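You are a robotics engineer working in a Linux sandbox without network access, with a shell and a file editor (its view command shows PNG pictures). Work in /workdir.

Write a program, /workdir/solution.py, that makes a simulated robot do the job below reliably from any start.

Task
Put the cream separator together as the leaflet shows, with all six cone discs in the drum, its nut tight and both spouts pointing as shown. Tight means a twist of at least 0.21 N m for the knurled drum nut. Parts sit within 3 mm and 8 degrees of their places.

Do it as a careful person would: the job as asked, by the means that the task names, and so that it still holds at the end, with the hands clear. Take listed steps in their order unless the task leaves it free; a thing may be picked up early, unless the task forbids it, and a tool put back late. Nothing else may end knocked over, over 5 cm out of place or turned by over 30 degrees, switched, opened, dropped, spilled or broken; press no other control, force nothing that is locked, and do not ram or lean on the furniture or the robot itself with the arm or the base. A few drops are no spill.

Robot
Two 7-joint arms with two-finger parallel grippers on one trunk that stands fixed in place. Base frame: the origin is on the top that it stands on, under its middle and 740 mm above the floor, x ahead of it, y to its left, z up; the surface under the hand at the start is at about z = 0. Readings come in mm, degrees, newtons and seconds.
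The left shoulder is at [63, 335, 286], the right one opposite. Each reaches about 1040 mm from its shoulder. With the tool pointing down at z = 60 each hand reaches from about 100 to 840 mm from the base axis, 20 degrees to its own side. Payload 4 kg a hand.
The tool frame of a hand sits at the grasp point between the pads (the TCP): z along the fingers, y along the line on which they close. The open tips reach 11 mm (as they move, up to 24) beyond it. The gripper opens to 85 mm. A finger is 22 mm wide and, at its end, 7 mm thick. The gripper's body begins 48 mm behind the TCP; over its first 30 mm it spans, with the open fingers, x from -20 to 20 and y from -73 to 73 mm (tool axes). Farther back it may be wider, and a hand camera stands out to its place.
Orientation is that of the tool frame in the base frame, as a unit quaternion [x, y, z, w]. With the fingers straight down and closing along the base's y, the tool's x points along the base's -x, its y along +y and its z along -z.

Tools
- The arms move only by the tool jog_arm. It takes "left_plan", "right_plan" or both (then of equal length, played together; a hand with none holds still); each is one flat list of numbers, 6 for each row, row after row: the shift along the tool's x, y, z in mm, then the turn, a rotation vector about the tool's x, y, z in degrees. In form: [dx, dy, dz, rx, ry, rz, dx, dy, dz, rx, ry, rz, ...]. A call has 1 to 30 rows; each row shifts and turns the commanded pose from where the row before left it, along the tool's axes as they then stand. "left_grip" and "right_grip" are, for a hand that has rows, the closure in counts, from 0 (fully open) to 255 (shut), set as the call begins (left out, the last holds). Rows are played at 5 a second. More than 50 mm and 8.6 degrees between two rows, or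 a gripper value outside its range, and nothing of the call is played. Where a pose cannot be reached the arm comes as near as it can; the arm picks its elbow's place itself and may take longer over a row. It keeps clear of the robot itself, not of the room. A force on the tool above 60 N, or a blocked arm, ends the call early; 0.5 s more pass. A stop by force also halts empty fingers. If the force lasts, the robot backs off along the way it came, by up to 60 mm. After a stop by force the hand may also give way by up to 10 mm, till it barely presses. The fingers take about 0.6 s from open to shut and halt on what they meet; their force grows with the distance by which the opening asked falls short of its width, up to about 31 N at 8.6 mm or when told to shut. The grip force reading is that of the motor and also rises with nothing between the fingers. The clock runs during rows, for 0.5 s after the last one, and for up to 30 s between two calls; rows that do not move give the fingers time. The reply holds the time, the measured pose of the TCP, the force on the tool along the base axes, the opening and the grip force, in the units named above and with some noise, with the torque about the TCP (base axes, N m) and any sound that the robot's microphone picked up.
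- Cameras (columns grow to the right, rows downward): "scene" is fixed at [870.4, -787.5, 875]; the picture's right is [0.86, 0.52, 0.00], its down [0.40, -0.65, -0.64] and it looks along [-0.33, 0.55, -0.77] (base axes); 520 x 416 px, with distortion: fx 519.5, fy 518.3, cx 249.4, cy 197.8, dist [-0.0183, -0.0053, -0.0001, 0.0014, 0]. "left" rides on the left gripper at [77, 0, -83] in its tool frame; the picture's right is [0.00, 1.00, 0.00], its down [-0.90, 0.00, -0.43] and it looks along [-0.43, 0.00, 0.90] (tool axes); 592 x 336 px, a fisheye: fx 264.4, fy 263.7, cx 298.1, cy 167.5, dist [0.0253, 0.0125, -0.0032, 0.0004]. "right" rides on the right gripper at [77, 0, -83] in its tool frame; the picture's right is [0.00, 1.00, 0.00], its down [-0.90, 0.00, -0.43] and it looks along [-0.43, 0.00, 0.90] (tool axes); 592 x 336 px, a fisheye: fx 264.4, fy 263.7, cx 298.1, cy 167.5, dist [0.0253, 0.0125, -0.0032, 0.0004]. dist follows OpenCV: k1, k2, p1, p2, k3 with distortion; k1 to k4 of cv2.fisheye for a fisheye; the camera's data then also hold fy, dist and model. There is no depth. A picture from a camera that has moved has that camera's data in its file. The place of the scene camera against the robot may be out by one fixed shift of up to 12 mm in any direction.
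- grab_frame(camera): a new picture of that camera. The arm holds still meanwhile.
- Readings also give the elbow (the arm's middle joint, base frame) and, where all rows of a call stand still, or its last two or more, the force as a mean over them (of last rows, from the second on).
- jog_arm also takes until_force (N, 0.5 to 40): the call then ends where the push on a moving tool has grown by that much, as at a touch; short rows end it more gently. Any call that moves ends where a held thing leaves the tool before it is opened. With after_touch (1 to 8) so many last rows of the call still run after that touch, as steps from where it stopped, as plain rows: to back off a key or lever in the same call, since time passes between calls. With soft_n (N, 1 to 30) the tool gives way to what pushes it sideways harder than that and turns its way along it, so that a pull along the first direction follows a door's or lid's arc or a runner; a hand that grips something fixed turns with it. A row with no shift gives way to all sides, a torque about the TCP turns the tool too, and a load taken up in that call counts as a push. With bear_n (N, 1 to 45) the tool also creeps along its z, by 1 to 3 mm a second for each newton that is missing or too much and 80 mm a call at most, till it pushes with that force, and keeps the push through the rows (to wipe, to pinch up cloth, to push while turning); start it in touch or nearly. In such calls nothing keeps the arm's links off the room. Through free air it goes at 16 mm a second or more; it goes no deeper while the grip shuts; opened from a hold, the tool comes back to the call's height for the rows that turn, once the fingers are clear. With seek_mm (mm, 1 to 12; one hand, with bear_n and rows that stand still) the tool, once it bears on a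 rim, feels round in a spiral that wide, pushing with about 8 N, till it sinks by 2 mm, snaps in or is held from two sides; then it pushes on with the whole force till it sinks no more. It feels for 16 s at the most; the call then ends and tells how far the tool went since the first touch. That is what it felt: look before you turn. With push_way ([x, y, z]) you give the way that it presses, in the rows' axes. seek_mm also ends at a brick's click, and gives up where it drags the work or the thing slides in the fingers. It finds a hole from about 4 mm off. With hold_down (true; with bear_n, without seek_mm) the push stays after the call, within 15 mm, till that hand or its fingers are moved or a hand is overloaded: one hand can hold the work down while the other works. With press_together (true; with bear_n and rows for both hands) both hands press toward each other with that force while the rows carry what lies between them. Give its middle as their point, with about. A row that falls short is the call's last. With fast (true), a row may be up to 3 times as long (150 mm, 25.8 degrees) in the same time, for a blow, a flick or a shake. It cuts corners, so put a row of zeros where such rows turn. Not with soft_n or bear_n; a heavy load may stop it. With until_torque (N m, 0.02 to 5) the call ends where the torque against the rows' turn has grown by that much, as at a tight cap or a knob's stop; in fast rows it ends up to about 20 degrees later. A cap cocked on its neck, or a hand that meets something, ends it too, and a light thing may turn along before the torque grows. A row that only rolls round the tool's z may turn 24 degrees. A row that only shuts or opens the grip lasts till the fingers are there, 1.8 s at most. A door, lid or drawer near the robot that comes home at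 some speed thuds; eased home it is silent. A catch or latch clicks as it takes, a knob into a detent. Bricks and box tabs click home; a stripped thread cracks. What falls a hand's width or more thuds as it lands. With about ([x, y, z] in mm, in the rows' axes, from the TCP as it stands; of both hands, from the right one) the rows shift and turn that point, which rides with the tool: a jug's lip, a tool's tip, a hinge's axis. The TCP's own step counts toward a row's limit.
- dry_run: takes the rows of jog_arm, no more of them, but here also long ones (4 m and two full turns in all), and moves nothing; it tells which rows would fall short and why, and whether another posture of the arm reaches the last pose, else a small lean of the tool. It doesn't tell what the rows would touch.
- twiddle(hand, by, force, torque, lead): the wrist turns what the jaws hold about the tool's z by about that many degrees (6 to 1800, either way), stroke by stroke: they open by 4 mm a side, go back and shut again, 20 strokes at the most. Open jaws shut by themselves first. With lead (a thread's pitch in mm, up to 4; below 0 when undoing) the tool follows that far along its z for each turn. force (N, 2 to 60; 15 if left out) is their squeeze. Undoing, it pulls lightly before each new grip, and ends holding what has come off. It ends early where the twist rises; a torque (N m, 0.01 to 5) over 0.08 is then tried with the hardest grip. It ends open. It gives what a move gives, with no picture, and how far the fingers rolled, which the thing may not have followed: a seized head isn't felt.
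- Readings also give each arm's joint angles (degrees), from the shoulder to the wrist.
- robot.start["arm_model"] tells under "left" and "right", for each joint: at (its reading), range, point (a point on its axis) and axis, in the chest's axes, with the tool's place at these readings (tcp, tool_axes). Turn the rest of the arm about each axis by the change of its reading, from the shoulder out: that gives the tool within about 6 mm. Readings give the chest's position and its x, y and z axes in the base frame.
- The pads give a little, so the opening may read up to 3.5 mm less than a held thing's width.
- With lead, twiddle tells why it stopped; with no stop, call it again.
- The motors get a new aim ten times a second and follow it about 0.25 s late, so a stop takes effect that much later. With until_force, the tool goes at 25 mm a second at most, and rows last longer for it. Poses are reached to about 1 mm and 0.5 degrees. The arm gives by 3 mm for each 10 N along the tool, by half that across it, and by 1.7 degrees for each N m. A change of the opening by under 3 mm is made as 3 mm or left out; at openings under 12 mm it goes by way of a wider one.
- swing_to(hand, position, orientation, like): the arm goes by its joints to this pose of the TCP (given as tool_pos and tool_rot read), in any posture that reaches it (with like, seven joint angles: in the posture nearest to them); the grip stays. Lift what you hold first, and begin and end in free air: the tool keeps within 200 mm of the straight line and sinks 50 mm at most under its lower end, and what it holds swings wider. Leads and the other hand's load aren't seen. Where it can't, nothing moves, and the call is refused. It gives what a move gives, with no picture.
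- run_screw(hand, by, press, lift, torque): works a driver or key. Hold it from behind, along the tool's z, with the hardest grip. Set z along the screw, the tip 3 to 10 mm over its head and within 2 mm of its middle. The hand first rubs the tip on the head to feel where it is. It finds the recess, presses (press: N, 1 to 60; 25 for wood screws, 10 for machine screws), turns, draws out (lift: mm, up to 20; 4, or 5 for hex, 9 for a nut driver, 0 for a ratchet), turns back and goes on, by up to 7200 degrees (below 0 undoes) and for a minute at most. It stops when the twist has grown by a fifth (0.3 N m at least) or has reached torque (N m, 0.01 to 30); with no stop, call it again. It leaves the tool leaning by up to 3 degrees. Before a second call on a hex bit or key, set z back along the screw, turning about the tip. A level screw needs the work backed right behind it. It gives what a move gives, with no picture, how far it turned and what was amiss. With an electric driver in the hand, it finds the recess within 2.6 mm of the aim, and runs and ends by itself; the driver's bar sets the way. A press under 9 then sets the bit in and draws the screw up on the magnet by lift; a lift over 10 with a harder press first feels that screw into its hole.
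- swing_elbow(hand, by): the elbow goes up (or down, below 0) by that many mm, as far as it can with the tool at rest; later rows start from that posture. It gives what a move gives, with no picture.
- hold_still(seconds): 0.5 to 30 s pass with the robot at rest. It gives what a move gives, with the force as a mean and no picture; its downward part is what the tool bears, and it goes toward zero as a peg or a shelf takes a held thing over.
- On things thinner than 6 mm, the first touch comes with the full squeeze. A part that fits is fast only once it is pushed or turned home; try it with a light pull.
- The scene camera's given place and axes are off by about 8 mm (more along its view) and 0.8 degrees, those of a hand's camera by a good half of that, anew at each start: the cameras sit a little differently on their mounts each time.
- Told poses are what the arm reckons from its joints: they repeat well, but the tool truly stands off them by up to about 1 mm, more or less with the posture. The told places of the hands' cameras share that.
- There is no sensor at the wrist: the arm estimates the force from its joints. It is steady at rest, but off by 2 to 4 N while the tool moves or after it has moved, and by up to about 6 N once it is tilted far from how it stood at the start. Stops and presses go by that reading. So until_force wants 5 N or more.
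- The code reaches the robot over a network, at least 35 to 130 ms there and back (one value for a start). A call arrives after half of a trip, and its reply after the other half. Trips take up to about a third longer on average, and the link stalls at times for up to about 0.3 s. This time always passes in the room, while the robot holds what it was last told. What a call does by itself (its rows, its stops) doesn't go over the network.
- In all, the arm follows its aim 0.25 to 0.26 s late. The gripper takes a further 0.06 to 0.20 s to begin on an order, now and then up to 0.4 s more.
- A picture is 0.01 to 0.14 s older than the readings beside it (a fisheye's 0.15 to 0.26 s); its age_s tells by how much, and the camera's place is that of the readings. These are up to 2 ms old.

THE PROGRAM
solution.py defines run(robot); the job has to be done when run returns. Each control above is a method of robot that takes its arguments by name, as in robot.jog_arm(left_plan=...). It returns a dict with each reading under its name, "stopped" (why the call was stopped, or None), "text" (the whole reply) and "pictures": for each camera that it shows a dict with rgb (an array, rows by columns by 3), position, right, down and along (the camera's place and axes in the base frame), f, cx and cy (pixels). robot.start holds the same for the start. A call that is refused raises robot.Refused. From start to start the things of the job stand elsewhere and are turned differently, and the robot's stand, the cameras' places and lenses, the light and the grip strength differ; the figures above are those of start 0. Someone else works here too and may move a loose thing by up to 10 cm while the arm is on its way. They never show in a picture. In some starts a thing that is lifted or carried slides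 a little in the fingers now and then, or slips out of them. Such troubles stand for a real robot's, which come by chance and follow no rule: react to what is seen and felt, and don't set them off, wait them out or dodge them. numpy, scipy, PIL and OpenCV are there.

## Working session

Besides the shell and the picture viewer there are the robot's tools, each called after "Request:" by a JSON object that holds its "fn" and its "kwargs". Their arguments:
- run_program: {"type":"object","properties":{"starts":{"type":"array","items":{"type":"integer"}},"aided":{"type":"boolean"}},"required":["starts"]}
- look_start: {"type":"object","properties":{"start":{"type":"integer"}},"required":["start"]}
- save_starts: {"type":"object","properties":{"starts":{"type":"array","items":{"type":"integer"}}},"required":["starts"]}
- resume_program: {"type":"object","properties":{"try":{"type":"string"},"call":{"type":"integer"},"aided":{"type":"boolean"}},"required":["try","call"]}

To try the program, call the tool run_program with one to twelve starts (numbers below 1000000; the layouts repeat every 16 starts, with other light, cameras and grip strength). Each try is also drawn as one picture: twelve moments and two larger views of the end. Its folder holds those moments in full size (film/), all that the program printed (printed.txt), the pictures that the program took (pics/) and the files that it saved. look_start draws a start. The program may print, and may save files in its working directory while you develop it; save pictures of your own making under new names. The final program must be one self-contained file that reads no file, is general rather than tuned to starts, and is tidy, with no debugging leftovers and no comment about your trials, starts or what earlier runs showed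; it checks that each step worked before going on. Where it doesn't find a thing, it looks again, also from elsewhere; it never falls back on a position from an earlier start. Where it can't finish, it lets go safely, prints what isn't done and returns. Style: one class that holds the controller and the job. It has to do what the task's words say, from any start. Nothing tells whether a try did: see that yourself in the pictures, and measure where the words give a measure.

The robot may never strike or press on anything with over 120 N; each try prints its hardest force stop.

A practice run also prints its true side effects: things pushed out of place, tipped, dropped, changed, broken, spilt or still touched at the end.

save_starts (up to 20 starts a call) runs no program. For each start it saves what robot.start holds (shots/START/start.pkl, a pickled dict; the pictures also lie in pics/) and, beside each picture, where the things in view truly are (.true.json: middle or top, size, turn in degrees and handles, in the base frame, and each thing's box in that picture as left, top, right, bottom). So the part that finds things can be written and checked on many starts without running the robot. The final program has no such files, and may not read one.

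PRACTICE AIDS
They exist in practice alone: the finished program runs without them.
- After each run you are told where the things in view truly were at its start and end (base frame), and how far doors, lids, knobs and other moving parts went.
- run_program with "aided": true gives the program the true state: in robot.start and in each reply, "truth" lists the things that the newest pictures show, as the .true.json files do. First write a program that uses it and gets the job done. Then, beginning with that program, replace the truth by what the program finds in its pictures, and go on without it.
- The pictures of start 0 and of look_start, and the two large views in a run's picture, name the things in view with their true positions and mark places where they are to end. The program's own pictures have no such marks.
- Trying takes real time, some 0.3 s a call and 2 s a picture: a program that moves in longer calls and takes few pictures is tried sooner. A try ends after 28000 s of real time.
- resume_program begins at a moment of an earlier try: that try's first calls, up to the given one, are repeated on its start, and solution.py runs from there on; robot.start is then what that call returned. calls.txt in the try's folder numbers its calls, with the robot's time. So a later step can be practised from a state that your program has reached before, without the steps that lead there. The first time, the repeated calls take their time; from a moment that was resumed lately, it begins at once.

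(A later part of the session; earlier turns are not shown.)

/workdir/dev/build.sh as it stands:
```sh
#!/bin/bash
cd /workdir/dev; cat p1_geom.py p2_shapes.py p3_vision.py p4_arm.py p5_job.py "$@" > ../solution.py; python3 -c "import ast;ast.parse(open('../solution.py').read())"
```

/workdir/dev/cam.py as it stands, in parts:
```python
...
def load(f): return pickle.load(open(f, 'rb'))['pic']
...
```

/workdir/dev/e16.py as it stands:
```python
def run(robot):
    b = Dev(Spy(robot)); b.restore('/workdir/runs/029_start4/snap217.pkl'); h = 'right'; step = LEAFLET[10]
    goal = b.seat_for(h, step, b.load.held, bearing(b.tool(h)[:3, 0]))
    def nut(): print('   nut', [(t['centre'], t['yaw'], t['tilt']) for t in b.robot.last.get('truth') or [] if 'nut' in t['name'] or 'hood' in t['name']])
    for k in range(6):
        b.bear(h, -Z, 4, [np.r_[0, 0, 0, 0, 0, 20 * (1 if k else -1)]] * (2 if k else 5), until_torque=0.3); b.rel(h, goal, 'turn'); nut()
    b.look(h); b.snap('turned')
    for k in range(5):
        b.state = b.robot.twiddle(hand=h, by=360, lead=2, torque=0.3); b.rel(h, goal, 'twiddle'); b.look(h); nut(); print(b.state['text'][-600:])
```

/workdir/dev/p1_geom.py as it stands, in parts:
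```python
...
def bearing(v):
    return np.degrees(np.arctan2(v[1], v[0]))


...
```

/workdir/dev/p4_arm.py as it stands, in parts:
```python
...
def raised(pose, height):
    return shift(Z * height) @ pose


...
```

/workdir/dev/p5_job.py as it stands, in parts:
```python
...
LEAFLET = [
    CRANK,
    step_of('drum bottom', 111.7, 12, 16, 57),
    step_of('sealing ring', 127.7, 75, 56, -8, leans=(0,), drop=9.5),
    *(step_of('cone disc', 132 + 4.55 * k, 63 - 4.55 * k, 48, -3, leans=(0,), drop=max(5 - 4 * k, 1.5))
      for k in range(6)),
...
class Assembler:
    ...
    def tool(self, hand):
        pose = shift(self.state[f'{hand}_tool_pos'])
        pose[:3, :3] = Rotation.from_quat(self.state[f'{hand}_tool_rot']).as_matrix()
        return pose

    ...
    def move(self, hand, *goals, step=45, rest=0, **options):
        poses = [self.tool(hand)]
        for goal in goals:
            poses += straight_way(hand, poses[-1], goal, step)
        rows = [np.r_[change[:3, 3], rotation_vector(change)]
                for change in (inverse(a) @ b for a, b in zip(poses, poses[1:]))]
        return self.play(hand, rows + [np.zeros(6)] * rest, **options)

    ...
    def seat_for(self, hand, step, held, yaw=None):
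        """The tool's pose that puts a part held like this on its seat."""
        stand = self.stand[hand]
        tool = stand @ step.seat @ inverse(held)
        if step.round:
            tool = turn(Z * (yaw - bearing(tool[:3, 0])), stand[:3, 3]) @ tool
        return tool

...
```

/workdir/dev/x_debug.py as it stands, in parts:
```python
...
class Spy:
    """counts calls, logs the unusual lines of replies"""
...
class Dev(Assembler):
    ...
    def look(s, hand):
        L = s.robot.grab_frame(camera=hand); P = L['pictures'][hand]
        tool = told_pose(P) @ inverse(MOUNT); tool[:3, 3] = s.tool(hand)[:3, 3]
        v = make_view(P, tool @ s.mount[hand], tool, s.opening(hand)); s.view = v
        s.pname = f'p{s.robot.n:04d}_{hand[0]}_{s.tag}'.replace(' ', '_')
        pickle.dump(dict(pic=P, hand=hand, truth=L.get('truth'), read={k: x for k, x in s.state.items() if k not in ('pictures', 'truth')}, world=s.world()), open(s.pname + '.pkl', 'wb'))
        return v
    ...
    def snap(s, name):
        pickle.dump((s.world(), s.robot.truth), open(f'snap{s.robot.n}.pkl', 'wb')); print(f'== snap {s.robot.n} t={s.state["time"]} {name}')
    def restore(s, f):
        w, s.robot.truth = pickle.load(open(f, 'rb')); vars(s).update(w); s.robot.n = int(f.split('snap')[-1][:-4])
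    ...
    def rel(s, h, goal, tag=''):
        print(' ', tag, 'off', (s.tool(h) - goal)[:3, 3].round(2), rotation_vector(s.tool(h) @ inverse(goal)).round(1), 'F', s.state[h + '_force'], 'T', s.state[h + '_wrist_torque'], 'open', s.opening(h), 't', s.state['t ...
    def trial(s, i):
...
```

Request:
{"fn": "resume_program", "kwargs": {"try": "029_start4", "call": 131, "aided": true}}

```text
start 4: the program ran to its end; ended at 332 s after 17 calls; force stops 0; side effects: none; picture: runs/030_start4/film.png
truly, at the start (base frame, mm): separator stand middle [520.0, -75.0, 62.0], turned 90.0 degrees; crank middle [423.0, 149.0, 21.0], turned 88.0 degrees; drum bottom middle [471.0, -413.0, 52.0], turned 47.0 degrees; sealing ring middle [515.0, -321.0, 24.0], turned 90.0 degrees; cone disc middle [676.0, -406.0, 29.0], turned 90.0 degrees; cone disc middle [675.0, -321.0, 29.0], turned 90.0 degrees; cone disc middle [675.0, -236.0, 29.0], turned 90.0 degrees; cone disc middle [596.0, -406.0, 29.0], turned 90.0 degrees; cone disc middle [595.0, -321.0, 29.0], turned 90.0 degrees; cone disc middle [595.0, -236.0, 29.0], turned 90.0 degrees; drum hood middle [673.0, -75.0, 25.0], turned 31.0 degrees; skim milk spout middle [632.0, 171.0, 44.0], turned 38.0 degrees; cream spout middle [527.0, 180.0, 31.0], turned 138.0 degrees; float chamber middle [653.0, 369.0, 31.0], turned -144.0 degrees; float middle [410.0, -288.0, 24.0], turned 84.0 degrees; milk tank middle [446.0, 314.0, 53.0], turned 88.0 degrees
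truly, at the end (base frame, mm): separator stand middle [520.0, -75.0, 62.0], turned 90.0 degrees; crank middle [520.0, -2.0, 47.0], turned 90.0 degrees; drum bottom middle [520.0, -86.0, 154.0], turned 81.0 degrees; sealing ring middle [520.0, -86.0, 130.0], turned 104.0 degrees; cone disc middle [520.0, -86.0, 140.0], turned 117.0 degrees; cone disc middle [520.0, -86.0, 145.0], turned 118.0 degrees; cone disc middle [675.0, -235.0, 29.0], turned 90.0 degrees; cone disc middle [596.0, -406.0, 29.0], turned 90.0 degrees; cone disc middle [595.0, -321.0, 29.0], turned 90.0 degrees; cone disc middle [595.0, -236.0, 29.0], turned 90.0 degrees; drum hood middle [673.0, -75.0, 25.0], turned 31.0 degrees; skim milk spout middle [632.0, 171.0, 44.0], turned 38.0 degrees; cream spout middle [527.0, 180.0, 31.0], turned 138.0 degrees; float chamber middle [653.0, 369.0, 31.0], turned -144.0 degrees; float middle [410.0, -288.0, 24.0], turned 84.0 degrees; milk tank middle [446.0, 314.0, 53.0], turned 88.0 degrees
45   1.09 -26.88] [  0.2   0.6 -68.4] F [2.5, 0.2, 1.9] T [0.13, 0.37, -0.04] open 25.1 t 272.9 n 229
   nut [([673.0, -75.0, 25.0], 31.0, 0)]
25.0, 63.0, 88.3, -22.2, 80.4, 39.0]
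left_elbow: [227.9, 259.1, 665.1]
right_tool_pos: [519.1, -84.8, 181.6]
right_tool_rot: [0.94, -0.342, 0.0, -0.002]
right_force: [2.5, 0.2, 1.9]
right_mean force: [2.49, 0.21, 1.89]
right_wrist_torque: [0.13, 0.37, -0.04]
right_opening: 25.1
right_finger_force: 0.1
right_joint angles: [36.3, 34.8, 14.1, 82.5, -9.1, 63.8, -60.6]
right_elbow: [258.2, -192.1, 631.1]
chest position: [0.0, 0.0, 285.7]
chest axes: [[1.0, 0.0, 0.0], [0.0, 1.0, 0.0], [0.0, 0.0, 1.0]]
fingers rolled: 167.0
strokes: 4
stopped: it turns too hard, or the strokes slip, at about 0.24 N m
   ![231] fingers rolled: 137.0 | strokes: 4 | stopped: it turns too hard, or the strokes slip, at about 0.24 N m
  twiddle off [ -1.45   0.79 -26.58] [  0.3   0.9 -65.2] F [1.5, -1.0, 1.2] T [0.31, 0.19, -0.04] open 25.1 t 303.1 n 231
   nut [([673.0, -75.0, 25.0], 31.0, 0)]
62.9, 88.3, -22.1, 80.4, 39.0]
left_elbow: [227.9, 259.1, 665.1]
right_tool_pos: [519.1, -85.1, 181.9]
right_tool_rot: [0.949, -0.316, -0.002, -0.003]
right_force: [1.5, -1.0, 1.2]
right_mean force: [1.53, -0.96, 1.33]
right_wrist_torque: [0.31, 0.19, -0.04]
right_opening: 25.1
right_finger_force: 0.1
right_joint angles: [34.6, 34.6, 11.6, 82.4, -7.8, 63.7, -58.4]
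right_elbow: [261.1, -197.9, 631.0]
chest position: [0.0, 0.0, 285.7]
chest axes: [[1.0, 0.0, 0.0], [0.0, 1.0, 0.0], [0.0, 0.0, 1.0]]
fingers rolled: 137.0
strokes: 4
stopped: it turns too hard, or the strokes slip, at about 0.24 N m
   ![233] fingers rolled: 137.0 | strokes: 4 | stopped: it turns too hard, or the strokes slip, at about 0.25 N m
  twiddle off [ -1.75   0.49 -26.78] [  0.1   0.7 -41. ] F [2.9, -1.2, -1.2] T [0.5, 0.37, -0.02] open 25.1 t 331.9 n 233
   nut [([673.0, -75.0, 25.0], 31.0, 0)]
 62.9, 88.3, -22.1, 80.4, 39.0]
left_elbow: [227.9, 259.1, 665.1]
right_tool_pos: [518.8, -85.4, 181.7]
right_tool_rot: [0.994, -0.11, -0.001, -0.002]
right_force: [2.9, -1.2, -1.2]
right_mean force: [2.87, -1.17, -1.19]
right_wrist_torque: [0.5, 0.37, -0.02]
right_opening: 25.1
right_finger_force: 0.1
right_joint angles: [30.5, 34.5, 4.5, 82.2, -3.1, 63.4, -38.0]
right_elbow: [269.0, -212.9, 632.0]
chest position: [0.0, 0.0, 285.7]
chest axes: [[1.0, 0.0, 0.0], [0.0, 1.0, 0.0], [0.0, 0.0, 1.0]]
fingers rolled: 137.0
strokes: 4
stopped: it turns too hard, or the strokes slip, at about 0.25 N m
```

```bash
cd /workdir/runs; tail -3 029_start4/calls.txt | cut -c1-200; cut -c1-420 030_start4/printed.txt | grep -v -e settle | head -70
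```

```text
215 279.1 s jog_arm
216 280.8 s jog_arm
217 280.9 s grab_frame
  turn off [0.55 0.59 3.42] [ -0.8  -0.8 100.2] F [3.2, -1.1, -0.4] T [0.27, 0.28, -0.02] open 59.7 t 176.5 n 218
   nut [([673.0, -75.0, 25.0], 31.0, 0)]
  turn off [ 0.65  0.19 -3.98] [-0.7 -0.4 60.2] F [2.0, -2.9, 0.6] T [0.51, 0.16, 0.03] open 59.7 t 178.1 n 219
   nut [([673.0, -75.0, 25.0], 31.0, 0)]
  turn off [  0.45   0.49 -10.28] [-0.4 -0.4 20. ] F [1.7, -2.0, 1.3] T [0.48, 0.08, -0.02] open 59.7 t 179.8 n 220
   nut [([673.0, -75.0, 25.0], 31.0, 0)]
  turn off [ -0.05   0.89 -16.18] [  0.2  -0.3 -19.9] F [0.9, -1.3, 1.7] T [0.44, 0.12, 0.02] open 59.7 t 181.4 n 221
   nut [([673.0, -75.0, 25.0], 31.0, 0)]
  turn off [  0.25   0.29 -20.78] [  0.5   0.  -60.2] F [2.0, 0.3, 0.4] T [0.05, 0.3, -0.05] open 59.7 t 183.0 n 222
   nut [([673.0, -75.0, 25.0], 31.0, 0)]
  turn off [  0.15   0.39 -25.48] [   0.8    0.2 -100.1] F [0.7, -1.5, 0.8] T [0.39, 0.05, -0.06] open 59.7 t 184.6 n 223
   nut [([673.0, -75.0, 25.0], 31.0, 0)]
== snap 224 t=184.6 turned
   ![225] fingers rolled: 107.0 | strokes: 4 | stopped: it turns too hard, or the strokes slip, at about 0.25 N m
  twiddle off [ -1.55   0.79 -25.78] [  0.4   0.4 -66.4] F [1.6, -0.8, -0.5] T [0.32, 0.13, -0.14] open 25.1 t 213.5 n 225
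   nut [([673.0, -75.0, 25.0], 31.0, 0)]
3.1, 88.3, -22.2, 80.4, 39.1]
left_elbow: [229.0, 258.1, 664.8]
right_tool_pos: [519.0, -85.1, 182.7]
right_tool_rot: [0.945, -0.326, 0.002, -0.003]
right_force: [1.6, -0.8, -0.5]
right_mean force: [1.52, -0.69, -0.52]
right_wrist_torque: [0.32, 0.13, -0.14]
right_opening: 25.1
right_finger_force: 0.0
right_joint angles: [34.0, 34.3, 10.2, 82.6, -6.5, 63.3, -60.7]
right_elbow: [261.1, -200.9, 633.0]
chest position: [0.0, 0.0, 285.7]
chest axes: [[1.0, 0.0, 0.0], [0.0, 1.0, 0.0], [0.0, 0.0, 1.0]]
fingers rolled: 107.0
strokes: 4
stopped: it turns too hard, or the strokes slip, at about 0.25 N m
   ![227] fingers rolled: 137.0 | strokes: 4 | stopped: it turns too hard, or the strokes slip, at about 0.24 N m
  twiddle off [ -1.05   0.49 -26.08] [ -0.1   0.4 -42.6] F [1.4, 0.3, 1.8] T [0.15, 0.14, -0.07] open 24.8 t 241.8 n 227
   nut [([673.0, -75.0, 25.0], 31.0, 0)]
 25.0, 63.0, 88.3, -22.2, 80.4, 39.0]
left_elbow: [227.9, 259.1, 665.1]
right_tool_pos: [519.5, -85.4, 182.4]
right_tool_rot: [0.992, -0.124, 0.001, 0.0]
right_force: [1.4, 0.3, 1.8]
right_mean force: [1.12, 0.28, 1.76]
right_wrist_torque: [0.15, 0.14, -0.07]
right_opening: 24.8
right_finger_force: 0.0
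right_joint angles: [30.1, 34.5, 3.7, 82.0, -2.3, 63.5, -40.2]
right_elbow: [268.9, -214.8, 631.9]
chest position: [0.0, 0.0, 285.7]
chest axes: [[1.0, 0.0, 0.0], [0.0, 1.0, 0.0], [0.0, 0.0, 1.0]]
fingers rolled: 137.0
strokes: 4
stopped: it turns too hard, or the strokes slip, at about 0.24 N m
   ![229] fingers rolled: 167.0 | strokes: 4 | stopped: it turns too hard, or the strokes slip, at about 0.24 N m
  twiddle off [ -1.45   1.09 -26.88] [  0.2   0.6 -68.4] F [2.5, 0.2, 1.9] T [0.13, 0.37, -0.04] open 25.1 t 272.9 n 229
   nut [([673.0, -75.0, 25.0], 31.0, 0)]
25.0, 63.0, 88.3, -22.2, 80.4, 39.0]
left_elbow: [227.9, 259.1, 665.1]
right_tool_pos: [519.1, -84.8, 181.6]
right_tool_rot: [0.94, -0.342, 0.0, -0.002]
right_force: [2.5, 0.2, 1.9]
right_mean force: [2.49, 0.21, 1.89]
right_wrist_torque: [0.13, 0.37, -0.04]
right_opening: 25.1
right_finger_force: 0.1
right_joint angles: [36.3, 34.8, 14.1, 82.5, -9.1, 63.8, -60.6]
right_elbow: [258.2, -192.1, 631.1]
chest position: [0.0, 0.0, 285.7]
chest axes: [[1.0, 0.0, 0.0], [0.0, 1.0, 0.0], [0.0, 0.0, 1.0]]
fingers rolled: 167.0
strokes: 4
stopped: it turns too hard, or the strokes slip, at about 0.24 N m
```

```bash
cd /workdir/dev; sed -i "s/; print(b.state\['text'\]\[-600:\])//" e16.py; ./build.sh x_debug.py e16.py
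```

```text
(no output)
```

Request:
{"fn": "resume_program", "kwargs": {"try": "029_start4", "call": 217, "aided": true}}

```text
start 4: the program ran to its end; ended at 449 s after 17 calls; force stops 0; side effects: none; picture: runs/031_start4/film.png
truly, at the start (base frame, mm): separator stand middle [520.0, -75.0, 62.0], turned 90.0 degrees; crank middle [423.0, 149.0, 21.0], turned 88.0 degrees; drum bottom middle [471.0, -413.0, 52.0], turned 47.0 degrees; sealing ring middle [515.0, -321.0, 24.0], turned 90.0 degrees; cone disc middle [676.0, -406.0, 29.0], turned 90.0 degrees; cone disc middle [675.0, -321.0, 29.0], turned 90.0 degrees; cone disc middle [675.0, -236.0, 29.0], turned 90.0 degrees; cone disc middle [596.0, -406.0, 29.0], turned 90.0 degrees; cone disc middle [595.0, -321.0, 29.0], turned 90.0 degrees; cone disc middle [595.0, -236.0, 29.0], turned 90.0 degrees; drum hood middle [673.0, -75.0, 25.0], turned 31.0 degrees; skim milk spout middle [632.0, 171.0, 44.0], turned 38.0 degrees; cream spout middle [527.0, 180.0, 31.0], turned 138.0 degrees; float chamber middle [653.0, 369.0, 31.0], turned -144.0 degrees; float middle [410.0, -288.0, 24.0], turned 84.0 degrees; milk tank middle [446.0, 314.0, 53.0], turned 88.0 degrees
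truly, at the end (base frame, mm): separator stand middle [520.0, -75.0, 62.0], turned 90.0 degrees; crank middle [520.0, -2.0, 47.0], turned 90.0 degrees; drum bottom middle [520.0, -86.0, 154.0], turned 81.0 degrees; sealing ring middle [520.0, -86.0, 130.0], turned 104.0 degrees; drum hood middle [520.0, -86.0, 156.0], turned 57.0 degrees; skim milk spout middle [632.0, 171.0, 44.0], turned 38.0 degrees; cream spout middle [527.0, 180.0, 31.0], turned 138.0 degrees; float chamber middle [653.0, 369.0, 31.0], turned -144.0 degrees; float middle [410.0, -288.0, 24.0], turned 84.0 degrees; milk tank middle [446.0, 314.0, 53.0], turned 88.0 degrees; tap rod middle [435.0, -237.0, 57.0], turned 90.0 degrees; knurled drum nut middle [520.0, -86.0, 188.0], turned -85.0 degrees; left separator board middle [555.0, -321.0, 22.0], turned 90.0 degrees; right separator board middle [527.0, 237.0, 5.0], turned 88.0 degrees; separator leaflet middle [248.0, -360.0, 133.0], turned 87.0 degrees
   ![218] stopped in row 2 (right hand): the torque grew by the amount asked; the commanded pose is now the measured one
  turn off [-0.35  0.59  7.82] [-0.  -0.1 24.8] F [1.2, -1.5, 1.5] T [0.3, 0.19, -0.1] open 28.1 t 282.4 n 218
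   nut [([520.0, -86.0, 157.0], 61.0, 1)]
  turn off [0.15 0.29 7.72] [  0.2   0.1 -15.6] F [2.1, -1.4, 4.2] T [0.12, 0.07, -0.06] open 28.1 t 284.0 n 219
   nut [([521.0, -86.0, 157.0], 52.0, 1)]
  turn off [-0.35  0.49  7.42] [  0.1   0.3 -55.6] F [2.3, -1.2, 3.2] T [0.22, 0.17, -0.05] open 28.1 t 285.6 n 220
   nut [([520.0, -86.0, 157.0], 50.0, 1)]
  turn off [-0.45  0.19  7.22] [  0.7   0.6 -95.5] F [0.5, -2.6, 0.9] T [0.37, 0.24, 0.1] open 28.1 t 287.2 n 221
   nut [([520.0, -86.0, 157.0], 46.0, 1)]
  turn off [-0.25  0.69  7.02] [   1.     0.5 -135.4] F [-1.1, -0.6, 4.0] T [-0.04, -0.01, 0.11] open 28.1 t 288.8 n 222
   nut [([520.0, -86.0, 157.0], 46.0, 1)]
  turn off [0.05 0.39 6.82] [   1.3    0.6 -175.5] F [0.1, -1.5, 3.1] T [0.28, -0.07, -0.03] open 28.1 t 290.4 n 223
   nut [([521.0, -86.0, 157.0], 47.0, 2)]
== snap 224 t=290.4 turned
   ![225] fingers rolled: 360.0 | strokes: 3
  twiddle off [-0.75  0.09  5.12] [   1.2    0.2 -175.5] F [1.6, -1.0, -0.9] T [0.29, 0.11, -0.06] open 41.9 t 321.9 n 225
   nut [([520.0, -86.0, 157.0], 51.0, 1)]
   ![227] fingers rolled: 360.0 | strokes: 3
  twiddle off [-0.95  0.69  3.72] [   0.6   -0.1 -175.7] F [1.6, -1.0, 1.4] T [0.27, 0.11, -0.05] open 41.9 t 353.7 n 227
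   nut [([520.0, -86.0, 157.0], 54.0, 1)]
   ![229] fingers rolled: 360.0 | strokes: 3
  twiddle off [-0.35  0.39  2.62] [   0.5    0.4 -175.9] F [0.2, -1.9, 0.7] T [0.31, -0.14, -0.04] open 41.9 t 385.5 n 229
   nut [([520.0, -86.0, 156.0], 57.0, 0)]
   ![231] fingers rolled: 360.0 | strokes: 3
  twiddle off [-1.05  0.59  0.62] [   0.2    0.7 -176. ] F [1.4, -1.1, 0.3] T [0.29, 0.1, -0.04] open 41.9 t 417.3 n 231
   nut [([520.0, -86.0, 156.0], 57.0, 0)]
   ![233] fingers rolled: 360.0 | strokes: 3
  twiddle off [-0.65 -0.31 -1.08] [   0.9    0.9 -176. ] F [1.0, 0.1, -0.2] T [0.1, 0.08, -0.15] open 41.6 t 449.1 n 233
   nut [([520.0, -86.0, 156.0], 57.0, 0)]
```

```bash
cd /workdir/dev; tail -1 ../runs/031_start4/calls.txt
cat > e17.py <<'EOF'
def run(robot):
    b = Dev(Spy(robot)); b.restore('/workdir/runs/029_start4/snap217.pkl'); h = 'right'; step = LEAFLET[10]; b.robot.n = 234
    goal = b.seat_for(h, step, b.load.held, bearing(b.tool(h)[:3, 0]))
    b.move(h, raised(b.tool(h), 1.5))
    for k in range(3):
        b.state = b.robot.twiddle(hand=h, by=360, lead=1.5, torque=0.3); b.rel(h, goal, 'twiddle'); print(b.state['stopped'], {k: v for k, v in b.state.items() if not k.startswith(('left', 'right', 'chest', 'text', 'truth'))})
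        if b.state['stopped']: break
    b.load = None; b.fitted.append(step); b.move(h, raised(b.tool(h), 30)); b.look(h); b.snap('nut')
    for i in range(11, 17): b.trial(i)
EOF
./build.sh x_debug.py e17.py
```

```text
234 449.1 s grab_frame
```

Request:
{"fn": "resume_program", "kwargs": {"try": "031_start4", "call": 234, "aided": true}}

```text
start 4: the program ran to its end; ended at 613 s after 97 calls; force stops 0; side effects: none; picture: runs/032_start4/film.png
truly, at the start (base frame, mm): separator stand middle [520.0, -75.0, 62.0], turned 90.0 degrees; crank middle [423.0, 149.0, 21.0], turned 88.0 degrees; drum bottom middle [471.0, -413.0, 52.0], turned 47.0 degrees; sealing ring middle [515.0, -321.0, 24.0], turned 90.0 degrees; cone disc middle [676.0, -406.0, 29.0], turned 90.0 degrees; cone disc middle [675.0, -321.0, 29.0], turned 90.0 degrees; cone disc middle [675.0, -236.0, 29.0], turned 90.0 degrees; cone disc middle [596.0, -406.0, 29.0], turned 90.0 degrees; cone disc middle [595.0, -321.0, 29.0], turned 90.0 degrees; cone disc middle [595.0, -236.0, 29.0], turned 90.0 degrees; drum hood middle [673.0, -75.0, 25.0], turned 31.0 degrees; skim milk spout middle [632.0, 171.0, 44.0], turned 38.0 degrees; cream spout middle [527.0, 180.0, 31.0], turned 138.0 degrees; float chamber middle [653.0, 369.0, 31.0], turned -144.0 degrees; float middle [410.0, -288.0, 24.0], turned 84.0 degrees; milk tank middle [446.0, 314.0, 53.0], turned 88.0 degrees
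truly, at the end (base frame, mm): separator stand middle [520.0, -75.0, 62.0], turned 90.0 degrees; crank middle [520.0, -2.0, 47.0], turned 90.0 degrees; skim milk spout middle [539.0, -100.0, 134.0], turned 90.0 degrees; cream spout middle [539.0, -73.0, 183.0], turned 90.0 degrees; float chamber middle [520.0, -86.0, 219.0], turned 168.0 degrees; milk tank middle [520.0, -87.0, 277.0], turned 46.0 degrees; tap rod middle [520.0, -87.0, 293.0], turned 104.0 degrees; right separator board middle [527.0, 237.0, 5.0], turned 88.0 degrees; left separator board middle [555.0, -321.0, 22.0], turned 90.0 degrees
n 77.9 p0280_l_float_chamber
  settle [-2.2  0.1 -0. ] -> [ 0.24  0.54 -0.32] [ 0.14 -0.33  0.  ] 1
  left lined pos [520.7, -86.0, 261.6] open 77.9 25.8 q [56, 49, 42, 45, -30, 92, 14] elb -17
  down off [ 0.04 -0.26  0.18] [-0.  -0.1  0. ] F [-1.6, 2.3, 2.7] T [-0.12, -0.21, 0.18] open 77.9 t 552.2 n 282
  truth [520.0, -86.0, 219.0] yaw 168.0 tilt 0 [198.0, 240.0]
== snap 285 t=554.0 float chamber
-- 14 float
  locate 0.63 [ 410.34 -287.49   10.02] z[-0. -0.] yaw 84.0 moved [0.3 0.5 0. ] p0289_r_float
  gripped pos [410.4, -287.7, 49.8] open 11.9 26.4 q [2, 31, -5, 123, 6, 24, 26] elb -1
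  sight [0.54 0.6 ] held d [ 0.31  0.09 -0.07] [ 0.1  0.4 -0. ] stand d [-0.18 -0.04  0.01] open 11.9 p0295_r_float
  settle [ 1.4  0.  -0.9] -> [ 0.23 -0.18 -0.34] [-0.06  0.08 -0.19] 1
  right lined pos [520.3, -85.8, 262.4] open 11.9 26.0 q [22, 31, -8, 72, 4, 76, -2] elb -1
  down off [0.03 0.01 0.46] [-0.1 -0.2  0.3] F [3.1, -0.7, 2.1] T [0.19, 0.58, -0.03] open 11.6 t 570.8 n 297
  truth [520.0, -86.0, 224.0] yaw 73.0 tilt 0 [210.0, 238.0]
== snap 300 t=572.6 float
-- 15 milk tank
  locate 0.70 [446.56 314.17   9.82] z[ 0. -0.] yaw 88.0 moved [ 0.6  0.2 -0.2] p0303_l_milk_tank
  settle [ 0.8 -0.4  0.3] -> [-0.54 -0.23 -0.38] [0.01 0.36 0.01] 1
  gripped pos [424.7, 244.7, 94.1] open 2.6 21.7 q [52, 34, 48, 118, -29, 40, 31] elb -27
  sight [0.52 0.61] held d [ 2.65 -1.31 -1.58] [1.2 1.1 0.3] stand d [-0.06  0.05  0.02] open 2.6 p0310_l_milk_tank
  settle [-1.7 -2.1 -1.2] -> [0.09 0.39 0.02] [ 0.21 -0.   -0.19] 1
  left lined pos [458.2, -123.1, 331.2] open 2.6 21.6 q [62, 47, 40, 35, -23, 103, 19] elb -9
  down off [ 0.29 -0.11  0.62] [-0.3 -0.2  0.4] F [0.1, 2.9, 2.6] T [-0.42, 0.04, 0.24] open 2.6 t 589.3 n 312
  truth [520.0, -87.0, 277.0] yaw 46.0 tilt 0 [234.0, 319.0]
== snap 315 t=591.5 milk tank
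-- 16 tap
  locate 0.56 [ 434.85 -236.09   10.  ] z[ 0. -0.] yaw 90.0 moved [-0.2 -0.1 -0. ] p0318_r_tap
  settle [0.2 0.8 0.4] -> [-0.05 -0.11  0.35] [-0.14  0.21  0.17] 1
  gripped pos [434.7, -236.2, 111.7] open 21.1 25.5 q [10, 26, -4, 113, 3, 40, -2] elb -1
  sight [0.57 0.66] held d [-0.13 -0.07  0.02] [ 0.  0. -0.] stand d [ 0.17 -0.83 -0.01] open 21.1 p0325_r_tap
  settle [-0.6  1.1 -0.1] -> [-0.11 -0.53  0.17] [-0.26 -0.19 -0.34] 2
  right lined pos [520.3, -87.0, 372.9] open 21.1 25.9 q [23, 30, -9, 54, 5, 96, -2] elb -1
  down off [ 0.09 -0.54  0.17] [-0.  -0.1  0. ] F [2.8, -1.8, 3.9] T [0.21, 0.24, -0.04] open 21.1 t 611.2 n 328
== snap 331 t=613.0 tap
```

```bash
cd /workdir/runs; cut -c1-320 032_start4/printed.txt | grep -v -e settle | head -90
```

```text
   ![236] fingers rolled: 207.0 | strokes: 4 | stopped: the twist at the wrist rose to the torque asked for
  twiddle off [ 0.58  0.1  -0.48] [  1.3  -0.4 145.4] F [0.0, -1.7, 0.9] T [0.33, -0.1, -0.1] open 41.9 t 486.0 n 236
the twist at the wrist rose to the torque asked for {'stopped': 'the twist at the wrist rose to the torque asked for', 'time': 486.0, 'fingers rolled': 207.0, 'strokes': 4, 'pictures': {}}
== snap 238 t=486.8 nut
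-- 11 skim milk spout
  locate 0.64 [630.87 193.98  10.13] z[0. 0.] yaw -91.8 moved [-0.1 -0.3  0.1] p0241_l_skim_milk_spout
  gripped pos [631.2, 193.4, 86.2] open 77.5 25.7 q [34, 55, 44, 73, -39, 66, 29] elb -38
  sight [0.58 0.53] held d [-0.32  0.29 -0.18] [ 0.2 -0.4  0.1] stand d [-0.62  1.06 -0.02] open 77.5 p0247_l_skim_milk_spout
  left lined pos [520.7, -85.1, 278.7] open 77.5 25.4 q [59, 52, 58, 42, -42, 99, -59] elb -35
  down off [ 0.12 -0.65  0.35] [ 0.  0. -0.] F [-0.2, 2.6, 2.8] T [-0.3, 0.15, 0.33] open 77.5 t 508.1 n 250
  truth [539.0, -100.0, 134.0] yaw 90.0 tilt 0 [100.0, 168.0]
== snap 253 t=510.4 skim milk spout
-- 12 cream spout
  locate 0.62 [524.91 157.79  10.21] z[0. 0.] yaw 88.5 moved [0.6 0.9 0.2] p0256_r_cream_spout
  gripped pos [525.1, 157.3, 60.4] open 78.5 26.1 q [43, 64, -9, 45, 8, 71, -6] elb 0
  sight [0.57 0.48] held d [ 0.45  0.52 -0.45] [-0.  -0.3 -0.3] stand d [0.29 0.52 0.04] open 78.5 p0264_r_cream_spout
  right lined pos [519.8, -85.0, 252.0] open 78.5 25.5 q [28, 30, 0, 75, 0, 73, -33] elb 0
  down off [0.14 0.07 0.24] [-0.  -0.1 -0.1] F [-1.0, -1.8, 2.6] T [0.35, -0.24, 0.04] open 78.5 t 532.3 n 266
  truth [539.0, -73.0, 183.0] yaw 90.0 tilt 0 [162.0, 204.0]
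== snap 269 t=534.0 cream spout
-- 13 float chamber
  locate 0.66 [653.09 368.06  10.14] z[ 0. -0.] yaw -144.0 moved [ 0.1 -0.9  0.1] p0272_l_float_chamber
  gripped pos [653.2, 367.3, 61.0] open 77.9 26.1 q [18, 58, 47, 72, -42, 66, 25] elb -45
  sight [0.59 0.63] held d [-0.87  0.82  0.03] [-0.  -0.4 -0. ] stand d [-0.16 -0.4  -0.03] open 77.9 p0280_l_float_chamber
  left lined pos [520.7, -86.0, 261.6] open 77.9 25.8 q [56, 49, 42, 45, -30, 92, 14] elb -17
  down off [ 0.04 -0.26  0.18] [-0.  -0.1  0. ] F [-1.6, 2.3, 2.7] T [-0.12, -0.21, 0.18] open 77.9 t 552.2 n 282
  truth [520.0, -86.0, 219.0] yaw 168.0 tilt 0 [198.0, 240.0]
== snap 285 t=554.0 float chamber
-- 14 float
  locate 0.63 [ 410.34 -287.49   10.02] z[-0. -0.] yaw 84.0 moved [0.3 0.5 0. ] p0289_r_float
  gripped pos [410.4, -287.7, 49.8] open 11.9 26.4 q [2, 31, -5, 123, 6, 24, 26] elb -1
  sight [0.54 0.6 ] held d [ 0.31  0.09 -0.07] [ 0.1  0.4 -0. ] stand d [-0.18 -0.04  0.01] open 11.9 p0295_r_float
  right lined pos [520.3, -85.8, 262.4] open 11.9 26.0 q [22, 31, -8, 72, 4, 76, -2] elb -1
  down off [0.03 0.01 0.46] [-0.1 -0.2  0.3] F [3.1, -0.7, 2.1] T [0.19, 0.58, -0.03] open 11.6 t 570.8 n 297
  truth [520.0, -86.0, 224.0] yaw 73.0 tilt 0 [210.0, 238.0]
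== snap 300 t=572.6 float
-- 15 milk tank
  locate 0.70 [446.56 314.17   9.82] z[ 0. -0.] yaw 88.0 moved [ 0.6  0.2 -0.2] p0303_l_milk_tank
  gripped pos [424.7, 244.7, 94.1] open 2.6 21.7 q [52, 34, 48, 118, -29, 40, 31] elb -27
  sight [0.52 0.61] held d [ 2.65 -1.31 -1.58] [1.2 1.1 0.3] stand d [-0.06  0.05  0.02] open 2.6 p0310_l_milk_tank
  left lined pos [458.2, -123.1, 331.2] open 2.6 21.6 q [62, 47, 40, 35, -23, 103, 19] elb -9
  down off [ 0.29 -0.11  0.62] [-0.3 -0.2  0.4] F [0.1, 2.9, 2.6] T [-0.42, 0.04, 0.24] open 2.6 t 589.3 n 312
  truth [520.0, -87.0, 277.0] yaw 46.0 tilt 0 [234.0, 319.0]
== snap 315 t=591.5 milk tank
-- 16 tap
  locate 0.56 [ 434.85 -236.09   10.  ] z[ 0. -0.] yaw 90.0 moved [-0.2 -0.1 -0. ] p0318_r_tap
  gripped pos [434.7, -236.2, 111.7] open 21.1 25.5 q [10, 26, -4, 113, 3, 40, -2] elb -1
  sight [0.57 0.66] held d [-0.13 -0.07  0.02] [ 0.  0. -0.] stand d [ 0.17 -0.83 -0.01] open 21.1 p0325_r_tap
  right lined pos [520.3, -87.0, 372.9] open 21.1 25.9 q [23, 30, -9, 54, 5, 96, -2] elb -1
  down off [ 0.09 -0.54  0.17] [-0.  -0.1  0. ] F [2.8, -1.8, 3.9] T [0.21, 0.24, -0.04] open 21.1 t 611.2 n 328
== snap 331 t=613.0 tap
```

View /workdir/runs/032_start4/film.png

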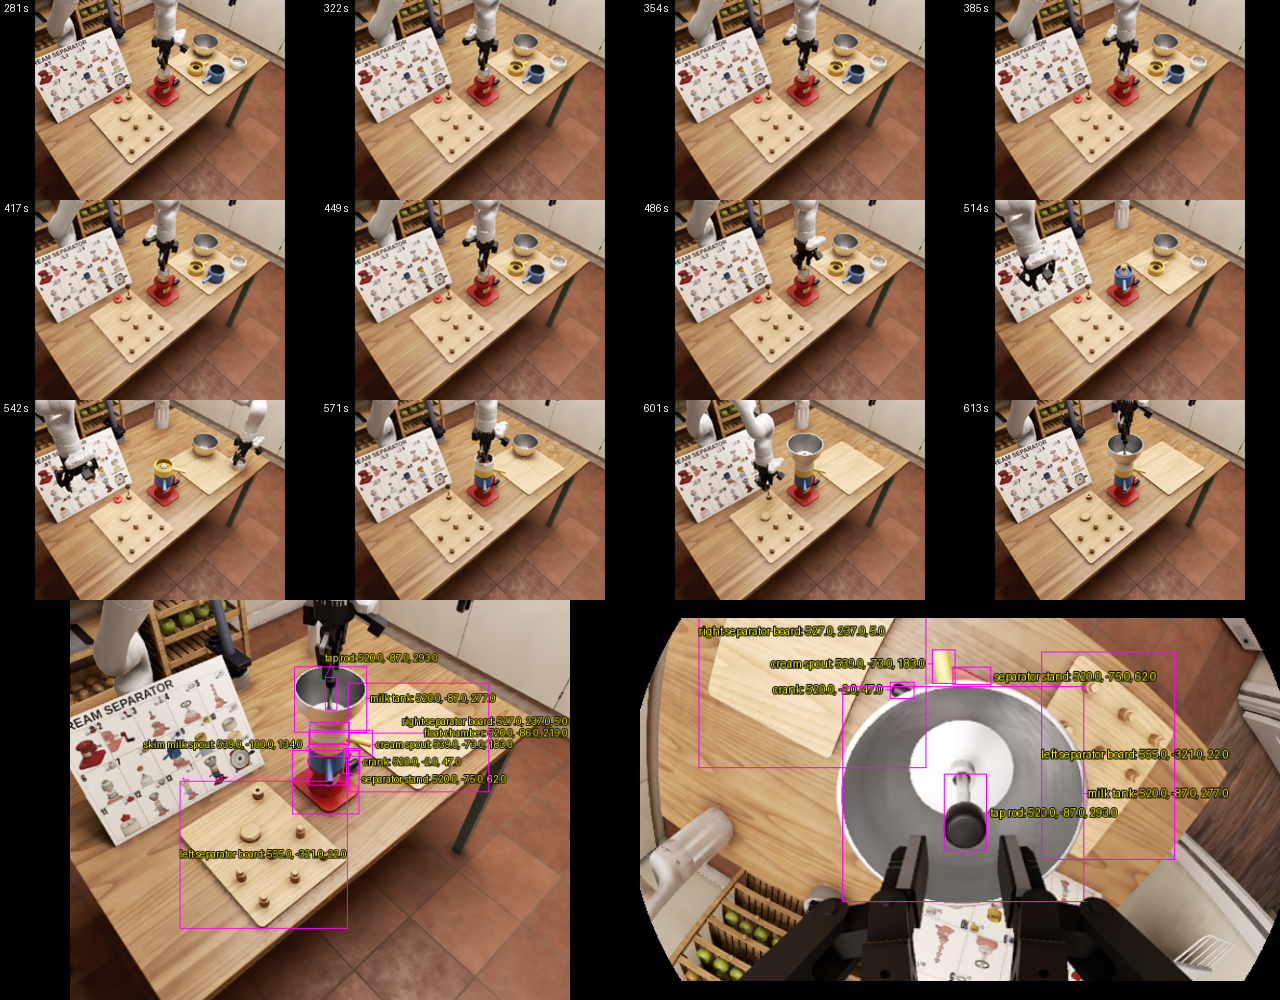

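```bash
cd /workdir/dev
ls ../runs/032_start4/ ../runs/032_start4/film | head -60; ls ../shots/0 ../shots/0/pics; python3 -c "
import json;d=json.load(open('/workdir/shots/0/pics/'+sorted(__import__('os').listdir('/workdir/shots/0/pics'))[2]));print(str(d)[:1500])"
```

```text
../runs/032_start4/:
calls.txt
film
film.png
p0238_r_drum_nut.pkl
p0241_l_skim_milk_spout.pkl
p0247_l_skim_milk_spout.pkl
p0253_l_skim_milk_spout.pkl
p0256_r_cream_spout.pkl
p0264_r_cream_spout.pkl
p0269_r_cream_spout.pkl
p0272_l_float_chamber.pkl
p0280_l_float_chamber.pkl
p0285_l_float_chamber.pkl
p0289_r_float.pkl
p0295_r_float.pkl
p0300_r_float.pkl
p0303_l_milk_tank.pkl
p0310_l_milk_tank.pkl
p0315_l_milk_tank.pkl
p0318_r_tap.pkl
p0325_r_tap.pkl
p0331_r_tap.pkl
pics
printed.txt
snap238.pkl
snap253.pkl
snap269.pkl
snap285.pkl
snap300.pkl
snap315.pkl
snap331.pkl
solution.py

../runs/032_start4/film:
00_281s.png
01_322s.png
02_354s.png
03_385s.png
04_417s.png
05_449s.png
06_486s.png
07_514s.png
08_542s.png
09_571s.png
10_601s.png
11_613s.png
../shots/0:
pics
start.pkl

../shots/0/pics:
000_left.json
000_left.png
000_left.true.json
000_right.json
000_right.png
000_right.true.json
000_scene.json
000_scene.png
000_scene.true.json
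{'time_s': 0.0, 'things': [{'name': 'separator stand', 'centre': [526.0, -179.0, 62.0], 'size': [142.0, 150.0, 124.0], 'yaw': 91.0, 'tilt': 0, 'foot_top_z': [0.0, 124.0], 'box': [101, 39, 212, 147]}, {'name': 'crank', 'centre': [452.0, 44.0, 21.0], 'size': [69.0, 22.0, 76.0], 'yaw': 87.0, 'tilt': 90, 'foot_top_z': [10.0, 32.0], 'box': [296, 6, 356, 65]}, {'name': 'drum bottom', 'centre': [411.0, -549.0, 42.0], 'size': [58.0, 58.0, 83.0], 'yaw': 146.0, 'tilt': 4, 'foot_top_z': [-2.0, 87.0], 'box': [-9, 40, 30, 86]}, {'name': 'sealing ring', 'centre': [500.0, -405.0, 24.0], 'size': [58.0, 58.0, 4.0], 'yaw': 91.0, 'tilt': 0, 'foot_top_z': [22.0, 26.0], 'box': [47, 76, 75, 115]}, {'name': 'cone disc', 'centre': [661.0, -488.0, 29.0], 'size': [48.0, 48.0, 16.0], 'yaw': 91.0, 'tilt': 0, 'foot_top_z': [21.0, 37.0], 'box': [48, 167, 66, 188]}, {'name': 'cone disc', 'centre': [660.0, -403.0, 29.0], 'size': [48.0, 48.0, 16.0], 'yaw': 91.0, 'tilt': 0, 'foot_top_z': [21.0, 37.0], 'box': [74, 166, 93, 190]}, {'name': 'cone disc', 'centre': [659.0, -318.0, 29.0], 'size': [48.0, 48.0, 16.0], 'yaw': 91.0, 'tilt': 0, 'foot_top_z': [21.0, 37.0], 'box': [105, 165, 127, 190]}, {'name': 'cone disc', 'centre': [581.0, -489.0, 29.0], 'size': [48.0, 48.0, 16.0], 'yaw': 91.0, 'tilt': 0, 'foot_top_z': [21.0, 37.0], 'box': [36, 129, 54, 153]}, {'name': 'cone disc', 'centre': [580.0, -404.0, 29.0], 'size': [48.0, 48.0, 16.0], 'yaw': 91.0, 'tilt': 0, 'foot_top_z': [21.0, 37.0], 'box': [61, 125, 82, 152]}
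```

```bash
cd /workdir/dev; cat t3.py | head -40; cat > ov.py <<'EOF'
from lab import *
def ov(s):
    ims=[cv2.resize(pickle.load(open(f'/workdir/runs/007_start{s}/{n}.pkl','rb'))['pic']['rgb'],None,fx=1.3,fy=1.3,interpolation=cv2.INTER_CUBIC) for n in ('l_over1','l_over0','r_over1','r_over0')]
    return np.vstack([np.hstack(ims[:2]),np.hstack(ims[2:])])
if __name__=='__main__':
    cv2.imwrite('/workdir/v/a.png',np.vstack([ov(s) for s in sys.argv[1:]])[...,::-1])
EOF
python3 ov.py 2 5
```

```text
from fitgeo import *
import time
np.set_printoptions(suppress=True,linewidth=200)
M={}
for d in [R6]+sorted(glob.glob('../runs/007_*/')):
    for h in 'rl':
        vs=[lview(f) for f in sorted(glob.glob(d+h+'_cal*.pkl'))]; ov=[lview(f) for f in sorted(glob.glob(d+h+'_over*.pkl'))]
        t0=time.time(); m0=mount_from_pads(ov); o0=inverse(MOUNT)@m0; t1=time.time()-t0
        M[d,h]=(m0,m0,None)
        if len(vs)<3 or (h=='r' and ('12/' in d or '13/' in d)): continue
        t=[t for v in vs for t in v.truth if t['name']=='separator stand'][0]
        S=at(*(np.array([*t['centre'][:2],0])-11*heading(t['yaw'])),t['yaw'])
        m,s,sc=calibrate(vs,S,m0); o=inverse(MOUNT)@m; M[d,h]=(m0,m,s)
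        each=[refine([v],SHAPES['stand'],s,(2,2,.3,.05,.05,.5))[0][:3,3]-s[:3,3] for v in vs]
        print(d[-9:],h,o0[:3,3].round(1),o[:3,3].round(1),rotation_vector(o).round(2),(s-S)[:3,3].round(1),round(bearing(s[:3,0])-t['yaw'],1),round(sc,2),np.abs(each).max(0).round(2),round(t1,2))
pickle.dump(M,open('mounts.pkl','wb'))
for h in 'rl': np.save(f'mount4_{h}.npy',M[R6,h][1])
```

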